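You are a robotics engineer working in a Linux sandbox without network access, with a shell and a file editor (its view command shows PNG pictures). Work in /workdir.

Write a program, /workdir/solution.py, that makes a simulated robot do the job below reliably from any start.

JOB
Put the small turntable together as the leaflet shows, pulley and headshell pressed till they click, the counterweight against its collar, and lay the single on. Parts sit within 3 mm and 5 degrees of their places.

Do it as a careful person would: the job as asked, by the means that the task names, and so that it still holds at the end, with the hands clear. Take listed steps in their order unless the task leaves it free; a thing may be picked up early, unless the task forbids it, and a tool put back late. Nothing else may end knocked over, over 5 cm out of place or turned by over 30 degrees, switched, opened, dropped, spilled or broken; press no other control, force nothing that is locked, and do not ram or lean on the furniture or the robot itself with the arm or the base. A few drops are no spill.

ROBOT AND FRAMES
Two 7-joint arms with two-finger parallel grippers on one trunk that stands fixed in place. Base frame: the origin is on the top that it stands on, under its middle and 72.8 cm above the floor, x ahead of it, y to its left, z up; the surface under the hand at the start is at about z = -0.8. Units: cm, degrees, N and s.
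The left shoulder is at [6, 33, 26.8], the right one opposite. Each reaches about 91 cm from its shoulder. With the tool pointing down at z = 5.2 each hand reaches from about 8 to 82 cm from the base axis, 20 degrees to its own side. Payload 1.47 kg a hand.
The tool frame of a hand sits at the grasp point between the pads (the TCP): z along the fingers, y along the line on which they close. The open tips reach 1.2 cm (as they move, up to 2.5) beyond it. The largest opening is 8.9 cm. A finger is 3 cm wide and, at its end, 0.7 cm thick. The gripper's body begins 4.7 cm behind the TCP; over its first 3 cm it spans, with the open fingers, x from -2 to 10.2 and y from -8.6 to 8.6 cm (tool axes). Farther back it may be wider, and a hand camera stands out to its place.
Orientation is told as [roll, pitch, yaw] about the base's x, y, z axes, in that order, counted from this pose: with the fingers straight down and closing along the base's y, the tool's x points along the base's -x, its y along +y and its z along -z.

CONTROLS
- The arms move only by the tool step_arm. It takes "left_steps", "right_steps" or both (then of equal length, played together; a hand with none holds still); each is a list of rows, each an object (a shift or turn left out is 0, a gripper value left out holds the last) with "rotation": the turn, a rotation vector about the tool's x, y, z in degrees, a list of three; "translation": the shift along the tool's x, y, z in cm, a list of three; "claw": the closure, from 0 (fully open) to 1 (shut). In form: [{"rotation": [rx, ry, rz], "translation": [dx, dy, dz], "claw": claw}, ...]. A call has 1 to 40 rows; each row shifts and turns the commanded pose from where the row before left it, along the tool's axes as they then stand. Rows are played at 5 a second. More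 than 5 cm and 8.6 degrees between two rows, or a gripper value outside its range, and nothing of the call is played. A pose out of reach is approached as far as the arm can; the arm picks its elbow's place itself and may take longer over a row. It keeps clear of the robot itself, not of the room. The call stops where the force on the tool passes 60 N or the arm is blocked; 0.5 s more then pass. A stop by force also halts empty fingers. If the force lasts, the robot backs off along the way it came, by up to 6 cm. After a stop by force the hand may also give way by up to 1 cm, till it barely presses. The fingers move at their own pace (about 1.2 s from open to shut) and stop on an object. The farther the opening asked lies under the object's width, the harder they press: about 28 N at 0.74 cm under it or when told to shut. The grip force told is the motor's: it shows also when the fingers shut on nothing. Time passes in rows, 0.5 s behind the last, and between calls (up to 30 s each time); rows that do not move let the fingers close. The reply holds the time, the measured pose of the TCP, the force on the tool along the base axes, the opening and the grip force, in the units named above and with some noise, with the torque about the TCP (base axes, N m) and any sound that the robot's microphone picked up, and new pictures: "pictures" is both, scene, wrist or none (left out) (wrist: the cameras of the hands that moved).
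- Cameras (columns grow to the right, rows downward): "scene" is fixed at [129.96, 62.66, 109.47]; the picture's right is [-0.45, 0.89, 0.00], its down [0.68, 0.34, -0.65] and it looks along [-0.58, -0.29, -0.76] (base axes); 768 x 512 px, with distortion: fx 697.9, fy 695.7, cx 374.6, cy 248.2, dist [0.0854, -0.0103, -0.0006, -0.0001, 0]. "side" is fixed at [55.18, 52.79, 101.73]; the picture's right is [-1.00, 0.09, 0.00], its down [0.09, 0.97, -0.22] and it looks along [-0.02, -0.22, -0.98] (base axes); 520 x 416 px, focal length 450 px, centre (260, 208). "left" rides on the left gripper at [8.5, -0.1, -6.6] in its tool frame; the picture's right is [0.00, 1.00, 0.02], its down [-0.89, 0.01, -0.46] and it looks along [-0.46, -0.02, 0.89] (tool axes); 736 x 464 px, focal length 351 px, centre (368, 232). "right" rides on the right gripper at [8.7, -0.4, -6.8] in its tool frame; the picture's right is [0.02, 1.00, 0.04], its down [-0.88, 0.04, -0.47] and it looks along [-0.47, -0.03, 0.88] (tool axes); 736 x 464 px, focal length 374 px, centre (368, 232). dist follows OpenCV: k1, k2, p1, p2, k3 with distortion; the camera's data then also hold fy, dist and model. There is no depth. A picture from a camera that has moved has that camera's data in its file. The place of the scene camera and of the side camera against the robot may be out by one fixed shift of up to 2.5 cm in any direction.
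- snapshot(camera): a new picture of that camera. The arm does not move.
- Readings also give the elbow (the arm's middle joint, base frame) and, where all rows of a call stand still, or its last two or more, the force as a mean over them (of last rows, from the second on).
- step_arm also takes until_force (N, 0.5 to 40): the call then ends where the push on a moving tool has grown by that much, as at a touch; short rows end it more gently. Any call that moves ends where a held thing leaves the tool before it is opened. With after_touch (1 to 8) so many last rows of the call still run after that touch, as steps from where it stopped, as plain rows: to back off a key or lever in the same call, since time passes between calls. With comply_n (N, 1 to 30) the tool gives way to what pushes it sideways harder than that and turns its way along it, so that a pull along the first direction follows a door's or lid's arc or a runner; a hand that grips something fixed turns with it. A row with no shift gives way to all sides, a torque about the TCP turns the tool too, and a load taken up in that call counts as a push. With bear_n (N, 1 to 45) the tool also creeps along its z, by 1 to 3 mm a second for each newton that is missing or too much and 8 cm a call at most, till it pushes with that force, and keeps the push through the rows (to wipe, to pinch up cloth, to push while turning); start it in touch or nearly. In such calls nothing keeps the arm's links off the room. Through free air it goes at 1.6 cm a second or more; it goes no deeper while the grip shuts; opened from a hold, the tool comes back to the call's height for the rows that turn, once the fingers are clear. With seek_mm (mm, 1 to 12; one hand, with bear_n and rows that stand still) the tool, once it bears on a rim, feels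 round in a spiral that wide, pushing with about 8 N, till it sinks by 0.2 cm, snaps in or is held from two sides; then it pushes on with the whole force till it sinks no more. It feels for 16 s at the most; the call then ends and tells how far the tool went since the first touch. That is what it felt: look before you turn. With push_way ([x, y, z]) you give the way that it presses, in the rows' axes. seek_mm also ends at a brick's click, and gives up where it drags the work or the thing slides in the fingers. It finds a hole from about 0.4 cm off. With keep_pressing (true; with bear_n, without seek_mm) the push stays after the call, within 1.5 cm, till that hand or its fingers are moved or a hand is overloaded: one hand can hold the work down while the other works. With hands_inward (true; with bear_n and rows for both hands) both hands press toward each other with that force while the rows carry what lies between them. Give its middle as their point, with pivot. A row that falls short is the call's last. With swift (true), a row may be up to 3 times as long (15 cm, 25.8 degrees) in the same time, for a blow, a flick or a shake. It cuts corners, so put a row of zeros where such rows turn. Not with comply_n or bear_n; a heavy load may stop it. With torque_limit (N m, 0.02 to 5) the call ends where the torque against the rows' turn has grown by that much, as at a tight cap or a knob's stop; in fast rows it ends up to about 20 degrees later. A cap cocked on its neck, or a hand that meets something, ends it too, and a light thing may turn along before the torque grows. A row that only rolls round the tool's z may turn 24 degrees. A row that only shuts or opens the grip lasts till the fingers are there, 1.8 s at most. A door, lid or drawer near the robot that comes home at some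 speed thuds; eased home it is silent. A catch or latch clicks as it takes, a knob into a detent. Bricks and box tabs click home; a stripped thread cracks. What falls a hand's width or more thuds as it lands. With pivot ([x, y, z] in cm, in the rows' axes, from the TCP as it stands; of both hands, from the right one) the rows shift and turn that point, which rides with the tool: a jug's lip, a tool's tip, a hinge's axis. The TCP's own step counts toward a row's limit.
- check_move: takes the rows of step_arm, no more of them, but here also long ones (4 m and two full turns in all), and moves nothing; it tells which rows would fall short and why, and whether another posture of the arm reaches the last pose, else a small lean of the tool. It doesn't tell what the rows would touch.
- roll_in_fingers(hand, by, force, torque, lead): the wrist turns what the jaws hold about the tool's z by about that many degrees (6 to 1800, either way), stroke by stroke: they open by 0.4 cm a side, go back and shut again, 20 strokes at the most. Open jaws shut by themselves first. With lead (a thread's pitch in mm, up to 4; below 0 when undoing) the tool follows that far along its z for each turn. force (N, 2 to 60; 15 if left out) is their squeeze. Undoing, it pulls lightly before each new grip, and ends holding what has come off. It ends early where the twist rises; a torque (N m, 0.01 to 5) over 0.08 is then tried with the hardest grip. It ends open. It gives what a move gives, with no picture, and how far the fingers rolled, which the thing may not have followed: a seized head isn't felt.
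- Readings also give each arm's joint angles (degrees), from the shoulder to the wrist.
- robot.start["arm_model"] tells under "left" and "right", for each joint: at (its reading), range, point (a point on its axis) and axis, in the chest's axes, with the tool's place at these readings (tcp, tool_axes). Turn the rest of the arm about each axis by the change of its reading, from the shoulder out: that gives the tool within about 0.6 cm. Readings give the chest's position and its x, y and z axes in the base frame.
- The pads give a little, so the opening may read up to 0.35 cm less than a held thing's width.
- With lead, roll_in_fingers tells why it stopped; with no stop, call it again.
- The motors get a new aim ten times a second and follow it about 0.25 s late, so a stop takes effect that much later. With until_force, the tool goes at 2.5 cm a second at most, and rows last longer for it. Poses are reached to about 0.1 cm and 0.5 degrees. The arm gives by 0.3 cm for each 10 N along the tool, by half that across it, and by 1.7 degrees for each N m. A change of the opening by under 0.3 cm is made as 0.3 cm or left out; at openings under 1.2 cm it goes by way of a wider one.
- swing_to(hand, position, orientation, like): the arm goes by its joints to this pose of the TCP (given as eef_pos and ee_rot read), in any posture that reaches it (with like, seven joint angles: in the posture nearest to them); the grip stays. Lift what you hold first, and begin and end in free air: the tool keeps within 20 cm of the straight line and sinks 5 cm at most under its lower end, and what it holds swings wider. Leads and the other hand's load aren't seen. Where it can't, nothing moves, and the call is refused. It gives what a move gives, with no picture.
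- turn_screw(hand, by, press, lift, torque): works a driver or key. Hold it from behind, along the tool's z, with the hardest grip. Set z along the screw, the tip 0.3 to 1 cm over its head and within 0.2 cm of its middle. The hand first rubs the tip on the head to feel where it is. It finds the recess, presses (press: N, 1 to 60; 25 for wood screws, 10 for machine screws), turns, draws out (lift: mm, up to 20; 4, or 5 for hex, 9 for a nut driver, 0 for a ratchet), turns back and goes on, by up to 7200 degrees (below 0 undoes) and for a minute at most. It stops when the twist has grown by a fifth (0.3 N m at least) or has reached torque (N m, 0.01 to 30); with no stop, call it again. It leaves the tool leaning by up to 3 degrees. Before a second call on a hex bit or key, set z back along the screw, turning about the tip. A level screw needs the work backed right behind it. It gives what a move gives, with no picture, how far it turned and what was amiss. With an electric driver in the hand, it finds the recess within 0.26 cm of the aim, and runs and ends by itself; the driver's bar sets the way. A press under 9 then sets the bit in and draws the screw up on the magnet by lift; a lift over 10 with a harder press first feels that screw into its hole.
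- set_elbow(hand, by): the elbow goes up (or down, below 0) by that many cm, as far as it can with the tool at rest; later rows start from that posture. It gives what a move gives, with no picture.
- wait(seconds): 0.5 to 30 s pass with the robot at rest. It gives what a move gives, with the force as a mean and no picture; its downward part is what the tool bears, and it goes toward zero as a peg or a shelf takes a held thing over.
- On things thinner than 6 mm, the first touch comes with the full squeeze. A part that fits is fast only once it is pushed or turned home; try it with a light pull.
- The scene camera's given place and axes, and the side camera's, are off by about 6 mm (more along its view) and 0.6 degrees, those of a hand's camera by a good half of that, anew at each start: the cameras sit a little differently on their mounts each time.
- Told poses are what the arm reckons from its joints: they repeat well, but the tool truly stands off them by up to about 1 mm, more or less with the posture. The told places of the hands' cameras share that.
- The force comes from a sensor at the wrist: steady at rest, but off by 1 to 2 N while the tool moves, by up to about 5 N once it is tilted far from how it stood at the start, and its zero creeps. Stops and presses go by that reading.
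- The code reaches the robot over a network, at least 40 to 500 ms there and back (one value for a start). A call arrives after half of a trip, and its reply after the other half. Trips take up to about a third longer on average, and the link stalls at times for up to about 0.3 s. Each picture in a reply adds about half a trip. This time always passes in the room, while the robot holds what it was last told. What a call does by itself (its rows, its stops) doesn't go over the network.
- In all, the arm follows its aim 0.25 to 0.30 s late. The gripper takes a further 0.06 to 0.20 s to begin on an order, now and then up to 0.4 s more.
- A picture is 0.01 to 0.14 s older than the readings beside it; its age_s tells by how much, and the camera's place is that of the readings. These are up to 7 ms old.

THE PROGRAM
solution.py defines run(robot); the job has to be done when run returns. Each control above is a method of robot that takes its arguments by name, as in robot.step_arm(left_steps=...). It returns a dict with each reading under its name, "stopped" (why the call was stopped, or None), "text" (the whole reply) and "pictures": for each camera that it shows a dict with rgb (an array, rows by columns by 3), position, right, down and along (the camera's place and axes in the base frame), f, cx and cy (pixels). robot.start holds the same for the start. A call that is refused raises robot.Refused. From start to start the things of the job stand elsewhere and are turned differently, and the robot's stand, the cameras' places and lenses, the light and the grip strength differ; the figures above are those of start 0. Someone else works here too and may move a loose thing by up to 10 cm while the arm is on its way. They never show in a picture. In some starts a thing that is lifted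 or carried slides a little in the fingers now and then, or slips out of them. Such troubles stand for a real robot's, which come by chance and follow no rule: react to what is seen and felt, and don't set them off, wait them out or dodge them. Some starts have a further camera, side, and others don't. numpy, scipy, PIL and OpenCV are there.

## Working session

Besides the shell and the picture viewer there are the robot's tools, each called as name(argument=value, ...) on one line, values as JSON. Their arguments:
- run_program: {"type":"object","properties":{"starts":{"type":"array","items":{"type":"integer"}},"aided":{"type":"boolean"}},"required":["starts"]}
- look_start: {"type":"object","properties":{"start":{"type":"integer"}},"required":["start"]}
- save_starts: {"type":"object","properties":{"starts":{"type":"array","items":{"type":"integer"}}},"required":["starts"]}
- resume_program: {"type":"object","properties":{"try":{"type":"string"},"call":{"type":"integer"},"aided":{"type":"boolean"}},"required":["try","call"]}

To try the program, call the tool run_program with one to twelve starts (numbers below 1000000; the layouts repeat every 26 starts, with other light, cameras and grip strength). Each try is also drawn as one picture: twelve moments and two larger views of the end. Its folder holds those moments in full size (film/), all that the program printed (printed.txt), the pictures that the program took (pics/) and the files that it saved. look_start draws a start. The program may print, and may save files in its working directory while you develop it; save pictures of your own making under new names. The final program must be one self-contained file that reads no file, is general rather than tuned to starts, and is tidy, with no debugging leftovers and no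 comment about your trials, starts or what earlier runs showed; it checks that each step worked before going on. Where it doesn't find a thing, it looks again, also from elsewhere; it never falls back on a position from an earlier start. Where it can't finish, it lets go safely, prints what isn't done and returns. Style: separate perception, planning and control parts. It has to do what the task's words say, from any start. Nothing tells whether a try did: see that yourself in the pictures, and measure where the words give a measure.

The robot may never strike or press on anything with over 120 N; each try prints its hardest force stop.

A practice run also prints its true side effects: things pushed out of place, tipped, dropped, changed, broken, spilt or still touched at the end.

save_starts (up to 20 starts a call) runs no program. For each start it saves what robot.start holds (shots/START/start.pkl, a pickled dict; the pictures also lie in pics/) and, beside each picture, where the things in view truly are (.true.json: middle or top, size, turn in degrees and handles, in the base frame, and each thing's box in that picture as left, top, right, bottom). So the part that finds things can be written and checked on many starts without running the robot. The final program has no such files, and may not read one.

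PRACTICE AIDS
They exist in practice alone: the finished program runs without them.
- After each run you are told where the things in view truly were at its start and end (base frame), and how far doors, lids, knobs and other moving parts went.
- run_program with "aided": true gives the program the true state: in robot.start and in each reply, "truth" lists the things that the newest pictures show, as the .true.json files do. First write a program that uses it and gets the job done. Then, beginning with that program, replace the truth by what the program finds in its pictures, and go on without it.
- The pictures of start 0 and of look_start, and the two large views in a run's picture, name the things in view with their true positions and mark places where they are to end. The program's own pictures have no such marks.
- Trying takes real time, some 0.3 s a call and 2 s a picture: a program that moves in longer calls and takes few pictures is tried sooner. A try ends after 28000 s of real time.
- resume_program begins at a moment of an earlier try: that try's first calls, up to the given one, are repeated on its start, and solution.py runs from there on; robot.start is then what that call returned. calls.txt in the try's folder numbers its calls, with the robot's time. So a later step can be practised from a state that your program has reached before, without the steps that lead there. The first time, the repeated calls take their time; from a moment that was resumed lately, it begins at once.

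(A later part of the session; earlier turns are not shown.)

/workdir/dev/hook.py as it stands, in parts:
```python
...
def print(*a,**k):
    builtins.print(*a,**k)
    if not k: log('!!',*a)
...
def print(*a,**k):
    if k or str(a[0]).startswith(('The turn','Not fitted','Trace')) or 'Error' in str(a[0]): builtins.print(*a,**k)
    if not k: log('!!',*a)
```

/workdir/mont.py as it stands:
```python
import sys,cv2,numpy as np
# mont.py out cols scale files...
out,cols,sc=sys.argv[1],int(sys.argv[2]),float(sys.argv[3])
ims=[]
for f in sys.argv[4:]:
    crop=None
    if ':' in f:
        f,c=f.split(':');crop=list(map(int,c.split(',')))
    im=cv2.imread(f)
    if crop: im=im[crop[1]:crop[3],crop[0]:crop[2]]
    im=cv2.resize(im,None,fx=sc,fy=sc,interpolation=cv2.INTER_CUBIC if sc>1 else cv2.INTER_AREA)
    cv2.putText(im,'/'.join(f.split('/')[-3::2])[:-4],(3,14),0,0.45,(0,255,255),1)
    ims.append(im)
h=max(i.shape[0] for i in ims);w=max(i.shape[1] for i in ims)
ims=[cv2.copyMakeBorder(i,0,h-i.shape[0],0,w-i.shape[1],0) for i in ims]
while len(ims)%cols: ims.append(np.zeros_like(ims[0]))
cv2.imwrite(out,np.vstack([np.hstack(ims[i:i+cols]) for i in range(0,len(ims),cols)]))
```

```bash
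cd /workdir && cat src/70_cell.py; sed -n 70,140p runs/073_start562/calls.txt | tr '\n' ';'; ls runs/073_start562/pics | grep png | tr '\n' ' '; ls runs/073_start562 runs/073_start562/film
```

```text
# ======================================================================================
# Control: getting about and keeping track of things
# ======================================================================================


class Workbench:
    """The left arm, which works, the right one, which watches, and what they know of the scene."""

    # Points on the board to look at, and the wished side and lean of the camera.
    SURVEY = ((-27, 5, 0, -10), (-10, 10, 0, -10), (8, 10, 0, -15), (26, 10, 0, -25),
              (26, 10, 110, 0), (9, 11, 90, 0), (-9, 11, 90, 5), (-27, 9, 70, 0))
    ROUND = ((0, 10), (50, -25), (100, 10))
    CLEAR_HEIGHT, LOOKOUT_HEIGHT, BERTH = 24.0, 41.0, 2.0

    def __init__(self, robot):
        self.robot, self.scene = robot, Scene()
        self.arm, self.lookout = Arm(robot, "left"), Arm(robot, "right")
        self.trunk = [model("mast", pose()),
                      model("pillar", shift(self.arm.chain.shoulder * (1, 1, 0)))]

    @property
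    def clicks(self):
        return self.arm.clicks + self.lookout.clicks

    def partner(self, arm):
        return self.arm if arm is self.lookout else self.lookout

    def obstacles(self, *ignored, arm=None, wary=False):
        """What a hand must keep off; if wary, also wherever unseen things may stand."""
        unseen = [model("anything", self.scene["board"].frame)] if wary else []
        other = self.partner(arm)
        hand = other.body().at(other.tool @ shift(self.BERTH * Z))
        return Obstacles([*self.scene.others(*ignored), hand, other.limbs(), *self.trunk,
                          self.scene.leaflet(), *unseen])

    def travel(self, goal, arm=None, wary=False):
        """Takes a hand, by default the left, through free air to a pose."""
        arm, obstacles = arm or self.arm, self.obstacles(arm=arm, wary=wary)
        need(goal, "no pose is in reach")
        route = plan_route(arm.chain, arm.joints, arm.aim, goal, arm.riders(), obstacles)
        if route is None or arm.stuck:
            arm.rise_to(self.CLEAR_HEIGHT)
            above = self.scene["board"].position + self.CLEAR_HEIGHT * Z
            stage = plan_upright(arm.chain, obstacles, goal, above)
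            arm.swing(goal if goal[2, 3] > self.CLEAR_HEIGHT else need(stage, "there is no way on"))
            route = plan_route(arm.chain, arm.joints, arm.aim, goal, arm.riders(), obstacles)
        need(route, "there is no way on")
        while route:
            count = arm.chain.steady_stretch(route, arm.joints)
            arm.move(*route[:count])
            del route[:count]
            room, sway = obstacles.gaps(carry(arm.aim, arm.riders()), 3).min(), abs(arm.joints[2])
            if sway > 15 and room >= min(3, 0.6 + (sway / 30) ** 2):
                arm.raise_elbow()

    def back_off(self):
        """Draws the empty hand out from among the things and lets whatever moves come to rest."""
        arm = self.arm
        if arm.lost:
            self.scene.last_seen[arm.lost.name], arm.lost = arm.lost.middle, None
        if arm.squeezing and not arm.held:
            arm.tare()
            if arm.opening > 0.1:
                self.set_down()
        if not arm.held and self.obstacles().gaps(carry(arm.tool, arm.riders()), 2).min() < 2:
            arm.feel(shift(4 * unit(0.3 * Z - arm.tool[:3, 2])) @ arm.aim, force=15, pace=0.5)
        self.recall(self.lookout)
        self.robot.wait(seconds=2)

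    def set_down(self):
        """Lowers whatever is in the fingers till it touches something, and lets go of it."""
        arm = self.arm
        arm.feel(shift((self.scene["board"].position - arm.aim[:3, 3]) * Z) @ arm.aim,
                 force=3, pace=0.3)
        arm.open_to(arm.opening + 1)

    def view_of(self, point, distance, side, lean):
        arm = self.arm
        self.travel(plan_viewpoint(arm.chain, arm.camera, self.obstacles(wary=True), point,
                                   distance, side, lean), wary=True)
        if arm.opening < MAX_OPENING - 0.5:
            arm.open_to(MAX_OPENING)
        return arm.look()

    def sweep(self, variation):
        """Views of the whole board; each variation takes them from other places."""
        board, nudge = self.scene["board"].frame, (0, -8, 3)[variation % 3]
        return [self.view_of(carry(board, (x, y + nudge, 0)), 31 + min(variation, 4), side, lean)
                for x, y, side, lean in self.SURVEY]

    def find_work(self, variation):
        """Finds the board in the fixed cameras, then everything on it with the left hand's."""
        scene = self.scene
        if variation % 2 == 0 or "board" not in scene:
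            views = [View(self.robot.snapshot(camera=camera)["pictures"][camera], Mount())
                     for camera in self.robot.start["pictures"] if camera != "right"]
            board, score = find_board(views, self.arm.chain.shoulder * Y / 3 + 50 * X, 50)
            need(score > 0.25, "the board is not to be seen")
            scene.put(board)
        self.post_lookout()
        views = self.sweep(variation)
        self.arm.post = self.arm.aim
        scene.put(*find_layout(views, scene["board"].position))
        need("plinth" in scene, "the plinth is not to be seen")
        review(scene, PARTS, views, scene["board"].position, 48)
        self.post_lookout()
        landmarks = [scene[name] for name in ("board", "plinth", *STANDS) if name in scene]
        calibrate_by_edges([self.watch()], landmarks, np.zeros(6), FAR[2:], scene.others())

    def post_lookout(self):
        """Puts the right hand's camera over the leaflet, facing the plinth."""
        arm, leaflet = self.lookout, self.scene.leaflet()
        goal = plan_lookout(arm.chain, arm.camera, arm.joints, Obstacles([leaflet]),
                            *carry(leaflet.frame, [(-14, -30, 45), (0, -3, 6)]))
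        arm.post = need(goal, "the right hand has no place to watch from")
        if separation(arm.aim, goal)[1] > 20:
            arm.rise_to(self.LOOKOUT_HEIGHT)
        arm.swing(goal)

    def recall(self, arm):
        """Brings an empty hand back to its post, if it is away and there is a way."""
        for _ in range(2):
            if separation(arm.aim, arm.post)[0] > 1:
                with suppress(Setback, self.robot.Refused):
                    self.travel(arm.post, arm)
                    arm.open_to(MAX_OPENING)

    @contextmanager
    def plinth_held(self, pusher, way):
        """The pusher's partner bears on the deck meanwhile and braces it against the push's way.

        A stop of either hand relaxes both, so the pusher must not feel its way during the hold.
        """
        arm = self.partner(pusher)
        goal = plan_steadying(arm.chain, self.obstacles(arm=arm), self.scene["plinth"],
                              pusher.limbs())
        above = need(goal, "the other hand cannot reach the plinth") @ shift(-7 * Z)
        pusher.ease()
        arm.open_to(0)
        try:
            self.travel(above, arm)
            arm.tare()
            need(arm.feel(goal @ shift(0.6 * Z), force=4, pace=0.4), "the deck is not to be felt")
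            need(separation(arm.tool, goal)[0] < 1.8, "the other hand met something")
            arm.press(unit(-Z - 0.22 * way), 37, 1)
            yield
        finally:
            pusher.ease()
            if arm.tool[2, 3] < above[2, 3]:
                arm.move(arm.tool, above, pace=1.5)
            self.recall(arm)

    def watch(self):
        """A view from the lookout."""
        return self.lookout.look(self.arm.body(), *([self.arm.load()] if self.arm.held else []))

    def loose(self):
        """What is known but not part of the assembly."""
        return self.scene.others(*self.scene.assembled)

    def relocate_assembly(self):
        """Looks from the lookout whether board and plinth are in their places, else finds them."""
        views, assembly, board = [self.watch()], self.scene.assembly(), self.scene["board"]
        moved, support = best_fit(board, views, (0.7, 0.7, 0, 0, 0, 1), self.scene.others())
        if support > SURE and separation(moved.frame, board.frame)[0] > 0.35:
            self.scene.put(moved)
        if edge_support(assembly, views, self.loose(), 1.5) < SURE:
            found, support = wide_fit(assembly, views, SLIDING, self.loose())
            if support < LIKELY:
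                found = find_plinth(assembly, views, assembly.position, 14, SLIDING) or assembly
            self.scene.move_assembly(found.frame)

    def track_assembly(self, views):
        """Fits the plinth and what it carries to close views."""
        assembly, support = best_fit(self.scene.assembly(), views, (1, 1, 0.2, 0.2, 0.2, 3),
                                     self.loose())
        need(support > LIKELY, "the plinth is not where it was")
        self.scene.move_assembly(assembly.frame)

    def look_around(self, point, variation, distance=28):
        return [self.view_of(point, distance, side + (0, -40, 40)[variation % 3], lean)
                for side, lean in self.ROUND]

    def search(self, name, variation, close_views=()):
        """Looks for a part round where it was last, then over the whole board."""
        scene = self.scene
        names = [name, *(part for part in PARTS if part not in (name, *scene.assembled))]
        if name in scene.last_seen:
            spot = scene.last_seen[name] * (1, 1, 0)
            spot += floor_under(np.array([spot]), scene.others())[0].clip(-1) * Z
            views = self.look_around(spot, variation, 27 + model(name, pose()).extent)
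            if scene["plinth"].distance(np.array([spot]))[0] < 6:
                with suppress(Setback):
                    self.track_assembly(views)
            review(scene, names, [*views, *close_views], spot, 16)
        if name not in scene:
            review(scene, names, self.sweep(variation), scene["board"].position, 48)
        need(name in scene, "it is not to be seen")


70 155.5 s snapshot;71 158.3 s step_arm;72 158.6 s snapshot;73 166.9 s step_arm;74 167.2 s snapshot;75 169.5 s step_arm;76 169.8 s snapshot;77 171.7 s step_arm;78 172.1 s snapshot;79 174.2 s step_arm;80 174.4 s snapshot;81 178.2 s step_arm;82 178.5 s snapshot;83 180.5 s step_arm;84 181.8 s swing_to;85 182.1 s snapshot;86 184.5 s step_arm;87 184.7 s snapshot;88 186.9 s step_arm;89 187.2 s snapshot;90 201.9 s wait;91 202.1 s snapshot;92 206.3 s step_arm;93 206.6 s snapshot;94 209.0 s step_arm;95 209.4 s snapshot;96 212.6 s step_arm;97 212.8 s snapshot;98 222.9 s step_arm;99 223.2 s snapshot;100 225.4 s step_arm;101 225.6 s snapshot;102 227.6 s step_arm;103 227.8 s snapshot;104 230.1 s step_arm;105 230.4 s snapshot;106 235.0 s step_arm;107 236.2 s swing_to;108 236.5 s snapshot;109 238.7 s step_arm;110 238.9 s snapshot;111 241.4 s step_arm;112 241.6 s snapshot;113 243.8 s step_arm;114 244.1 s snapshot;115 263.2 s wait;116 263.4 s snapshot;117 267.4 s step_arm;118 267.7 s snapshot;119 270.6 s step_arm;120 270.9 s snapshot;121 274.0 s step_arm;122 274.2 s snapshot;123 282.3 s step_arm;124 283.7 s swing_to;125 284.0 s snapshot;126 286.2 s step_arm;127 286.4 s snapshot;128 288.3 s step_arm;129 288.6 s snapshot;130 290.8 s step_arm;131 291.0 s snapshot;132 295.0 s step_arm;133 296.4 s swing_to;134 298.2 s step_arm;135 298.4 s snapshot;136 300.6 s step_arm;137 300.8 s snapshot;138 303.2 s step_arm;139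 303.4 s snapshot;140 305.7 s step_arm;000_left.png 000_right.png 000_scene.png 000_side.png 001_scene.png 002_left.png 003_side.png 009_left.png 011_left.png 013_left.png 016_left.png 021_left.png 023_left.png 026_left.png 028_left.png 032_right.png 036_left.png 039_left.png 063_left.png 068_left.png 071_left.png 075_left.png 079_left.png 082_right.png 087_left.png 089_left.png 092_left.png 095_left.png 097_left.png 099_left.png 101_left.png 104_left.png 107_left.png 109_left.png 111_left.png 114_right.png 116_left.png 118_left.png 121_left.png 123_left.png 126_left.png 128_left.png 130_left.png 133_left.png 136_left.png 138_left.png 140_left.png 143_right.png 145_left.png 147_left.png 149_left.png 153_left.png 155_left.png 157_left.png 159_left.png 164_left.png 166_left.png 168_left.png 170_left.png 173_right.png 175_left.png 177_left.png 179_left.png 183_left.png 185_left.png 187_left.png 190_left.png 192_left.png 194_left.png 197_left.png 199_left.png 201_right.png 204_left.png 207_left.png 209_left.png 213_left.png 216_left.png 218_left.png 220_left.png 223_left.png 225_left.png 227_left.png 229_left.png 232_right.png 234_left.png 236_left.png 238_left.png 241_left.png 243_left.png 246_left.png 248_left.png 252_left.png 254_left.png 256_left.png 258_left.png 261_right.png 263_left.png 265_left.png 267_left.png 271_left.png 273_left.png 275_left.png 279_left.png 281_left.png 283_left.png 285_left.png 287_left.png 290_right.png 292_left.png 295_left.png 297_left.png 301_left.png 303_left.png 305_left.png 308_left.png 311_left.png 313_left.png 315_left.png 317_left.png 321_left.png 326_left.png 328_left.png runs/073_start562:
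calls.txt
film
film.png
pics
printed.txt
solution.py

runs/073_start562/film:
00_0s.png
01_20s.png
02_67s.png
03_92s.png
04_117s.png
05_149s.png
06_178s.png
07_239s.png
08_323s.png
09_405s.png
10_528s.png
11_633s.png
```

```bash
cd /workdir && P=runs/073_start562/pics && python3 mont.py /tmp/m.png 3 0.75 $P/036_left.png $P/039_left.png $P/063_left.png $P/068_left.png $P/071_left.png $P/075_left.png $P/079_left.png $P/082_right.png $P/087_left.png 2>&1 || python3 dev/mont.py /tmp/m.png 3 0.75 $P/036_left.png $P/039_left.png $P/063_left.png $P/068_left.png $P/071_left.png $P/075_left.png $P/079_left.png $P/082_right.png $P/087_left.png
```

```text
(no output)
```

View /tmp/m.png

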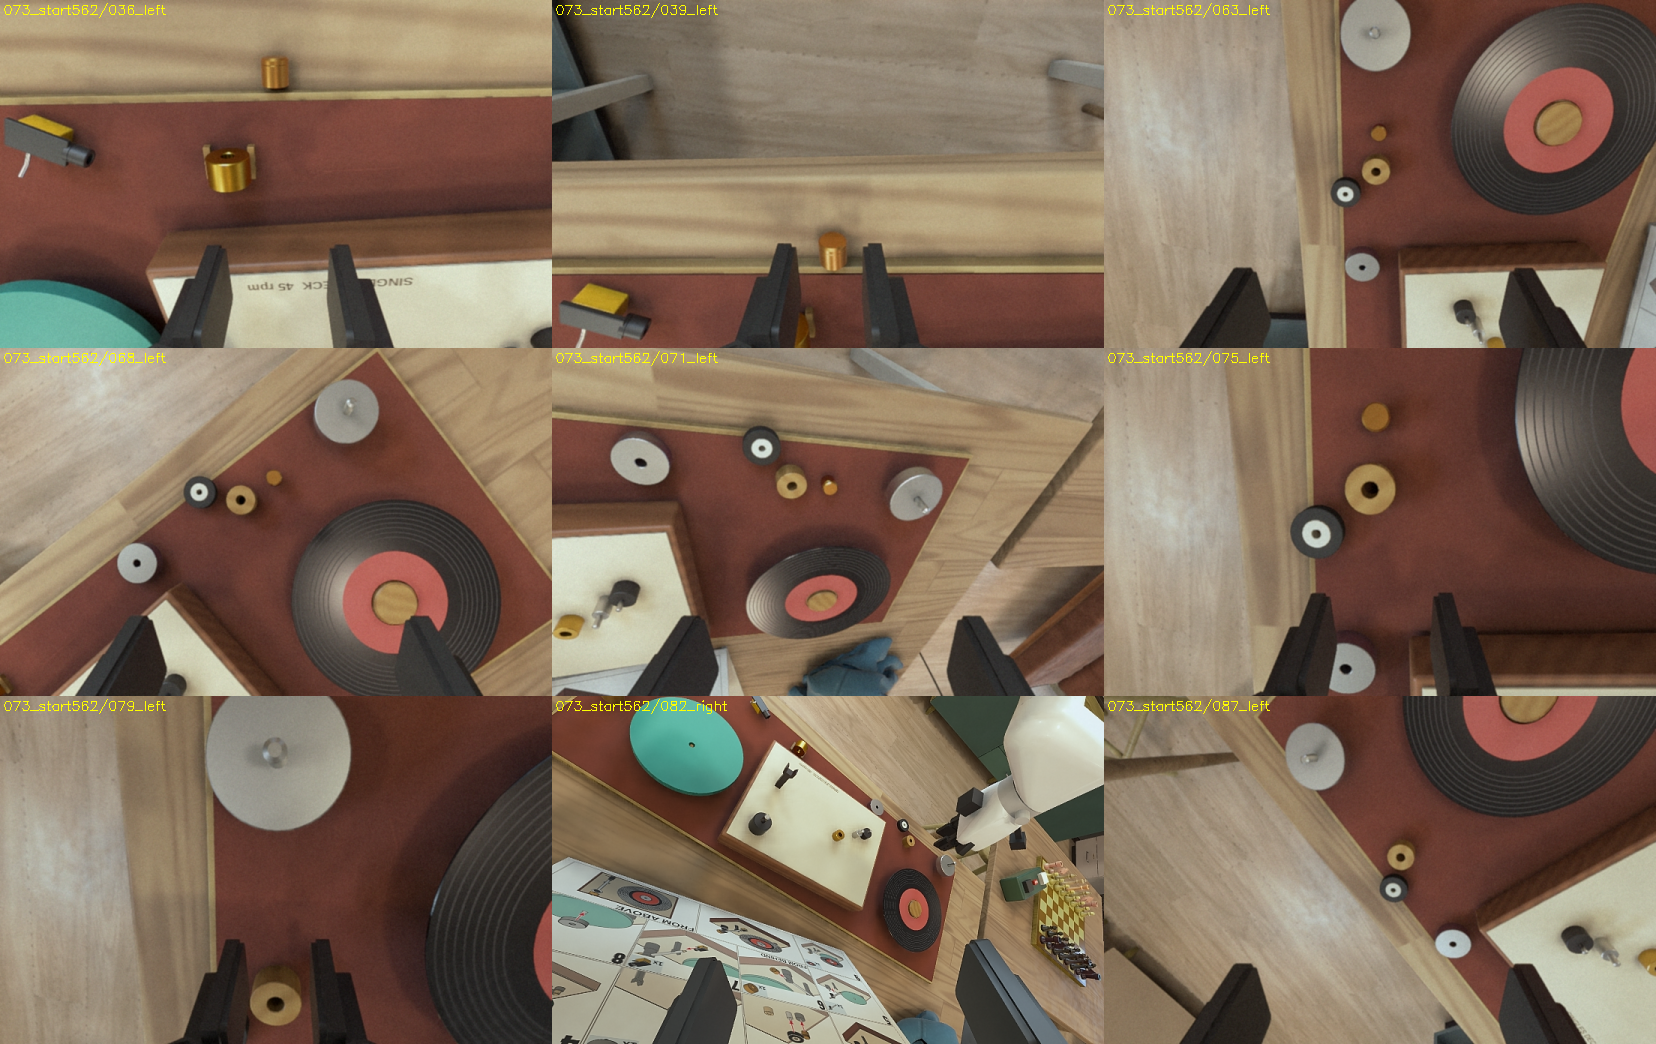

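```bash
cd /workdir && P=runs/073_start562/pics && cat $P/075_left.json; echo; cat $P/079_left.json; echo; cat dev/off.py; grep -n "pulley" src/12_models.py src/45_grasps.py src/32_parts.py
```

```text
{"position": [76.51, 24.88, 16.76], "right": [-0.0306, -0.9982, -0.0509], "down": [-0.9667, 0.0165, 0.2555], "along": [-0.2542, 0.057, -0.9655], "f": 388.1, "cx": 368.0, "cy": 232.0, "age_s": 0.048}
{"position": [84.67, 25.24, 14.41], "right": [-0.0297, -0.9983, -0.0505], "down": [-0.9665, 0.0158, 0.2561], "along": [-0.2549, 0.0564, -0.9653], "f": 388.1, "cx": 368.0, "cy": 232.0, "age_s": 0.031}
import sys;sys.path.insert(0,'/workdir/dev')
from lib import *
import pickle,json,glob,time
from viz import overlay,fit_dims
from rect import tile,rect
exec(open('/workdir/dev/dbg.py').read().split('VIEWLOG=[]')[0])
STARTS=sorted(int(p.split('/')[-2]) for p in glob.glob('/workdir/shots/*/start.pkl'))
def truth(s):
    T={}
    for f in glob.glob(f'/workdir/shots/{s}/pics/*.true.json'):
        for t in json.load(open(f))['things']: T[t['name']]=t
    return T
def load(s):
    return pickle.load(open(f'/workdir/shots/{s}/start.pkl','rb')),from_truth(truth(s).values())
def views_of(run,mount=None):
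    f=glob.glob(f'/workdir/runs/{run}*/log.pkl')[0];V,extra=pickle.load(open(f,'rb'));out=[]
    for p,c,fs in V:
        m=mount or Mount()
        if not mount: m.correction=c
        if not isinstance(p['rgb'],np.ndarray) or p['rgb'].ndim<3: p['rgb']=cv2.imdecode(np.asarray(p['rgb']),1)
        out.append(View(p,m,[Body(n,hand_solids(o)[:k],fr) if n in('fingers','hand') else model(n,fr) for n,fr,o,k in fs]))
    return out,extra
SURVEYS=(0,27,2,3,31,6,58,7,8,9,11,38)
def survey_of(s):
    m=Mount();raw,_=pickle.load(open(f'/workdir/runs/009_start{s}/log.pkl','rb'))
    V=[View({**p,'rgb':cv2.imdecode(p['rgb'],1)},m,[Body(n,hand_solids(o)[:k],fr) for n,fr,o,k in fs]) for p,c,fs in raw[-9:-1]]
    m.correction,bs=pickle.load(open('/workdir/dev/survey.pkl','rb'))[s];S=Scene();S.put(*[model(*b) for b in bs])
    m.deck=np.median(hues(np.concatenate([main_colours(S["plinth"],v) for v in V])),0);return V,S
def state_of(run,tag,name,nth=0):
    V,ST=views_of(run);st=[s for s in ST if s[1].startswith(tag) and s[2]==name][nth]
    S=Scene();S.put(*[model(n,f) for n,f in st[3] if n!='table']);S.assembled=st[4]
    start=pickle.load(open('/workdir/shots/0/start.pkl','rb'))
    class A: pass
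    a=A();a.n=st[0];a.held=st[5] and model(*st[5]);a.aim,a.tool,a.corr,a.deck,a.rcorr,a.rtool=st[6:12]
    a.chain=Chain(start,'left');a.rchain=Chain(start,'right');a.V=V;a.S=S
    a.obst=lambda *ig:Obstacles([model('mast',pose()),model('pillar',shift((6,33,0))),*S.others(*ig),Body('hand',hand_solids(8.9),a.rtool),model('leaflet',S['board'].frame)])
    return a
def why(a,name,part,grasp):
    bodies=[*a.S.others(name),Body('hand',hand_solids(8.9),a.rtool),model('leaflet',a.S['board'].frame)]
    path=grasp.path(part)
    g=min((min(Obstacles([b]).gaps(carry(f,hand_skin(grasp.opening)),2).min() for f in path),b.name) for b in bodies)
    q=a.chain.posture(path[0])
    return '%s %.2f q%s %s'%(g[1],g[0],None if q is None else q.round().astype(int),'' if q is None else round(a.chain.trace(path,q),1))
src/12_models.py:51:    "pulley": (
src/45_grasps.py:181:    Fitting("pulley", "plinth", shift(MOTOR), -Z, 1.0, round_grasps(1.4, 0.7, 0.25),
src/32_parts.py:150:    "pulley": ([pose()], attitudes([90], 30)[:6], attitudes([45], 45)),
src/32_parts.py:173:    """The pulley, end for end if its bore shows on the other face; other parts as they are."""
src/32_parts.py:175:    for view in views if body.name == "pulley" else ():
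```

```bash
cd /workdir && F=runs/073_start562/film && python3 -c "
from PIL import Image
import glob
for f in sorted(glob.glob('$F/*.png')): print(f, Image.open(f).size)
print(Image.open('runs/073_start562/film.png').size)
"; cat src/12_models.py
```

```text
runs/073_start562/film/00_0s.png (640, 400)
runs/073_start562/film/01_20s.png (640, 400)
runs/073_start562/film/02_67s.png (640, 400)
runs/073_start562/film/03_92s.png (640, 400)
runs/073_start562/film/04_117s.png (640, 400)
runs/073_start562/film/05_149s.png (640, 400)
runs/073_start562/film/06_178s.png (640, 400)
runs/073_start562/film/07_239s.png (640, 400)
runs/073_start562/film/08_323s.png (640, 400)
runs/073_start562/film/09_405s.png (640, 400)
runs/073_start562/film/10_528s.png (640, 400)
runs/073_start562/film/11_633s.png (640, 400)
(1280, 1000)
ORIGIN = np.zeros(3)

# Seats in the plinth's frame, whose origin lies under its middle.
DECK = 4.2
FEET = np.array(list(product((-11, 11), (-7.5, 7.5), [0])))
BEARING = np.array([-3.5, 0.0, 5.6])
IDLER_POST = np.array([-6.91, -2.39, 5.9])
MOTOR = np.array([-8.77, -3.69, 5.6])
ARM_POST = np.array([9.5, 6.2, 6.8])
ARM_REST = np.array([9.5, -2.8, 0.0])

# The tone arm's frame: origin under its pivot, x along the tube toward the headshell.
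TUBE = np.array([0.0, 0.0, 2.4])
COLLAR_FACE, STUB_END, TUBE_END, PLUG_END = -1.6, -4.0, 11.2, 12.0

# The hub's frame has its origin under its disc; the headshell's lies in its socket's mouth.
HUB_HEIGHT, SHAFT_LENGTH, SPINDLE_TOP = 1.6, 1.5, 3.7
PLATTER_HEIGHT, PULLEY_HEIGHT = 1.0, 1.4
HEADSHELL_FOOT, HEADSHELL_NOSE = -1.25, 4.16
FINGER_LIFT = np.array([(3.0, 0.75, 0.22), (3.0, 1.5, 0.38), (3.0, 2.1, 0.8)])

# Holders in the board's frame, whose origin lies in the middle of its top.
BOARD_HALF, BOARD_HEIGHT = np.array([39.0, 15.0]), 0.9
PLATTER_STAND = np.array([-24.2, -3.8, 2.2])
SINGLE_STAND = np.array([25.8, -3.8, 2.5])
ARM_STAND = np.array([-36.2, -2.9, 2.6])
HUB_STAND = np.array([20.45, 11.2, 1.6])
CRADLE = np.array([-10.9, 11.2, 0.0])
STAND_RADIUS = 3.0


def post(top, radius, paint, foot=DECK, **options):
    return Rod(top, Z, (foot - top[2], 0), radius, paint, **options)


SOLIDS = {
    "plinth": (
        Block((-13, -9.5, 4.1), (13, 9.5, DECK), "cream"),
        Block((-13.5, -10, 0), (13.5, 10, 4.1), "wood", traced=False),
        post(BEARING, 0.9, "brass"),
        Spot(BEARING, Z, 0.43, "hole"),
        post(IDLER_POST, 0.6, "steel"),
        Rod(IDLER_POST, Z, (-0.2, 1.1), 0.25, "steel", 0.12),
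        post(MOTOR, 1.0, "black"),
        Rod(MOTOR, Z, (-0.2, 1.0), 0.2, "steel", 0.1),
        post(ARM_POST, 1.4, "black", DECK - 0.15, bevel=0.15),
        Rod(ARM_POST, Z, (-0.2, 1.9), 0.4, "steel", 0.15),
        Block(ARM_REST + (-0.5, -0.5, DECK), ARM_REST + (0.5, 0.5, 8.2), "black"),
        Block(ARM_REST + (-0.9, -0.5, 8.0), ARM_REST + (0.9, 0.5, 9.8), "black", traced=False),
    ),
    "pulley": (
        Rod(ORIGIN, Z, (0, PULLEY_HEIGHT), 0.7, "brass", 0.1),
        Spot(ORIGIN, -Z, 0.25, "hole"),
    ),
    "idler": (
        Rod(ORIGIN, Z, (0, 1.0), 1.5, "black", 0.08),
        Spot(Z, Z, 0.8, "white"),
        Spot(Z, Z, 0.26, "hole"),
    ),
    "hub": (
        Rod(ORIGIN, Z, (0, HUB_HEIGHT), 2.6, "steel", 0.08),
        Rod(ORIGIN, Z, (1.3, SPINDLE_TOP), 0.35, "steel", 0.2),
        Rod(ORIGIN, Z, (-SHAFT_LENGTH, 0.2), 0.4, "steel", 0.1),
    ),
    "platter": (
        Rod(ORIGIN, Z, (0, PLATTER_HEIGHT), 7.5, "teal", 0.08),
        Spot(PLATTER_HEIGHT * Z, Z, 0.38, "hole"),
    ),
    "tone arm": (
        Rod(ORIGIN, Z, (0, 3.0), 1.1, "black", 0.1),
        Rod(TUBE, X, (0, TUBE_END), 0.4, "steel"),
        Rod(TUBE, X, (TUBE_END - 0.2, PLUG_END), 0.25, "brass", 0.1),
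        Rod(TUBE, X, (COLLAR_FACE, 0), 0.6, "black"),
        Rod(TUBE, X, (STUB_END, 0), 0.35, "steel", 0.1),
    ),
    "counterweight": (
        Rod(ORIGIN, Z, (-0.8, 0.8), 1.2, "brass", 0.08),
        Spot(0.8 * Z, Z, 0.39, "hole"),
        Spot(-0.8 * Z, -Z, 0.39, "hole"),
    ),
    "headshell": (
        Block((1.0, -0.79, 0.07), (HEADSHELL_NOSE, 0.79, 0.33), "black"),
        Block((1.68, -0.7, HEADSHELL_FOOT), (3.88, 0.7, 0.07), "yellow", 0.05),
        Rod(ORIGIN, X, (0, 1.2), 0.55, "black"),
        *(Rod(a, unit(b - a), (0, 0.77), 0.11, "steel")
          for a, b in zip(FINGER_LIFT, FINGER_LIFT[1:])),
    ),
    "adaptor": (
        Rod(ORIGIN, Z, (0, 1.4), 1.85, "steel", 0.08),
        Spot(1.4 * Z, Z, 0.39, "hole"),
    ),
    "single": (
        Rod(ORIGIN, Z, (0, 0.18), 8.75, "black"),
        Spot(0.18 * Z, Z, 4.33, "orange"),
        Spot(0.18 * Z, Z, 1.9, "hole"),
    ),
    "board": (
        Block((*-BOARD_HALF + 0.4, -0.05), (*BOARD_HALF - 0.4, 0), "red"),
        Block((*-BOARD_HALF, -BOARD_HEIGHT), (*BOARD_HALF, -0.06), "wood", traced=False),
        post(PLATTER_STAND, STAND_RADIUS, "wood", 0, traced=False),
        Rod(PLATTER_STAND, Z, (0, 0.8), 0.3, "wood", traced=False),
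        post(SINGLE_STAND, STAND_RADIUS, "wood", 0, traced=False),
        Rod(SINGLE_STAND, Z, (0, 0.6), 1.8, "wood"),
        post(ARM_STAND, 1.4, "wood", 0),
        Rod(ARM_STAND, Z, (0, 1.9), 0.4, "wood", traced=False),
        Block(ARM_STAND + (-0.9, 8.3, -2.6), ARM_STAND + (0.9, 9.3, 3.0), "wood", traced=False),
        post(HUB_STAND, 1.3, "wood", 0),
        Block(CRADLE + (-1.5, -1.1, 0), CRADLE + (-1.1, 1.1, 0.55), "wood"),
        Block(CRADLE + (1.1, -1.1, 0), CRADLE + (1.5, 1.1, 0.55), "wood"),
    ),
    "table": (Block((-52, -19, -5), (52, 28, -BOARD_HEIGHT), "wood", traced=False),),
    "pillar": (Rod(ORIGIN, Z, (-1, 34), 6.5, "white", traced=False),),
    "mast": (Rod(ORIGIN, Z, (-1, 100), 4.0, "black", traced=False),),
    "anything": (Block((-40, -16, 0), (40, 22, 11), "white", traced=False),),
    "leaflet": (Block((-45, -12, 0), (40, 0, 30), "white", traced=False,
                      frame=shift((0, -17, -BOARD_HEIGHT)) @ turn(X, 24)),
                Block((-45, -45, 0), (40, -29, 26), "white", traced=False)),
}


def model(name, frame):
    return Body(name, SOLIDS[name], frame)


class Scene:
    """What is known of the things: their poses, and which parts are on the plinth."""

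    def __init__(self):
        self.bodies, self.last_seen, self.assembled = {}, {}, ["plinth"]

    def __getitem__(self, name):
        return self.bodies[name]

    def __contains__(self, name):
        return name in self.bodies

    def put(self, *bodies):
        for body in bodies:
            self.bodies[body.name], self.last_seen[body.name] = body, body.middle
            if body.name == "board":
                self.put(model("table", body.frame))

    def forget(self, name):
        self.bodies.pop(name, None)

    def others(self, *names):
        return [body for name, body in self.bodies.items() if name not in names]

    def overhang(self):
        """How far the plinth is known to stand out behind the board."""
        if "plinth" not in self:
            return 0.0
        on_board = inverse(self["board"].frame) @ self["plinth"].frame
        return -BOARD_HALF[1] - carry(on_board, skin(SOLIDS["plinth"]))[:, 1].min()

    def leaflet(self):
        """The zone in which the leaflet may stand: behind both the board and the plinth."""
        return model("leaflet", self["board"].frame @ shift(min(2.5 - self.overhang(), 0) * Y))

    def assembly(self):
        return joined([self[name] for name in self.assembled])

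    def move_assembly(self, frame):
        change = frame @ inverse(self["plinth"].frame)
        self.put(*(self[name].at(change @ self[name].frame) for name in self.assembled))


MAX_OPENING = 8.89


def tip_reach(opening):
    """How far the fingertips stand beyond the TCP; they swing on 5.5 cm links."""
    return np.sqrt(5.5 ** 2 - (opening / 2 - 0.9) ** 2) - 3.0


@lru_cache(maxsize=None)
def hand_solids(opening):
    """The fingers (first six), then the knuckles, housing, camera and wrist, in the tool frame."""
    pad, tip = opening / 2, tip_reach(opening)
    knuckle = np.interp(opening, (0, 2.2, 5.3, MAX_OPENING), (5.1, 6.15, 7.5, 8.6))
    knuckle_z = np.interp(opening, (0, 2.2, 5.3, MAX_OPENING), (-4.0, -4.3, -5.1, -6.5))
    pieces = [((-1.5, pad, tip - 3.9), (1.5, pad + 0.65, tip)),
              ((-1.0, pad + 0.6, tip - 3.9), (1.0, pad + 1.35, tip - 1.15)),
              ((-1.7, pad + 0.3, -5.0), (1.7, pad + 1.8, tip - 3.9)),
              ((-1.5, pad + 1.5, -6.0), (1.5, pad + 3.0, tip - 5.4)),
              ((-1.0, 3.0, -8.0), (1.0, knuckle, knuckle_z))]
    boxes = [(np.multiply(low, (1, side, 1)), np.multiply(high, (1, side, 1)))
             for low, high in pieces for side in (-1, 1)]
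    boxes += [((-2.4, -5.15, -15), (3.9, 5.15, -4.7)), ((-5.8, -2.2, -15), (-2.0, 2.2, -7.8)),
              ((6.8, -2.6, -10.5), (12.0, 2.6, -5.6)), ((3.5, -1.0, -13), (8.0, 1.0, -9.0)),
              ((-4.0, -4.0, -30), (4.0, 4.0, -15))]
    return tuple(Block(low, high, "black", traced=False) for low, high in boxes)
```

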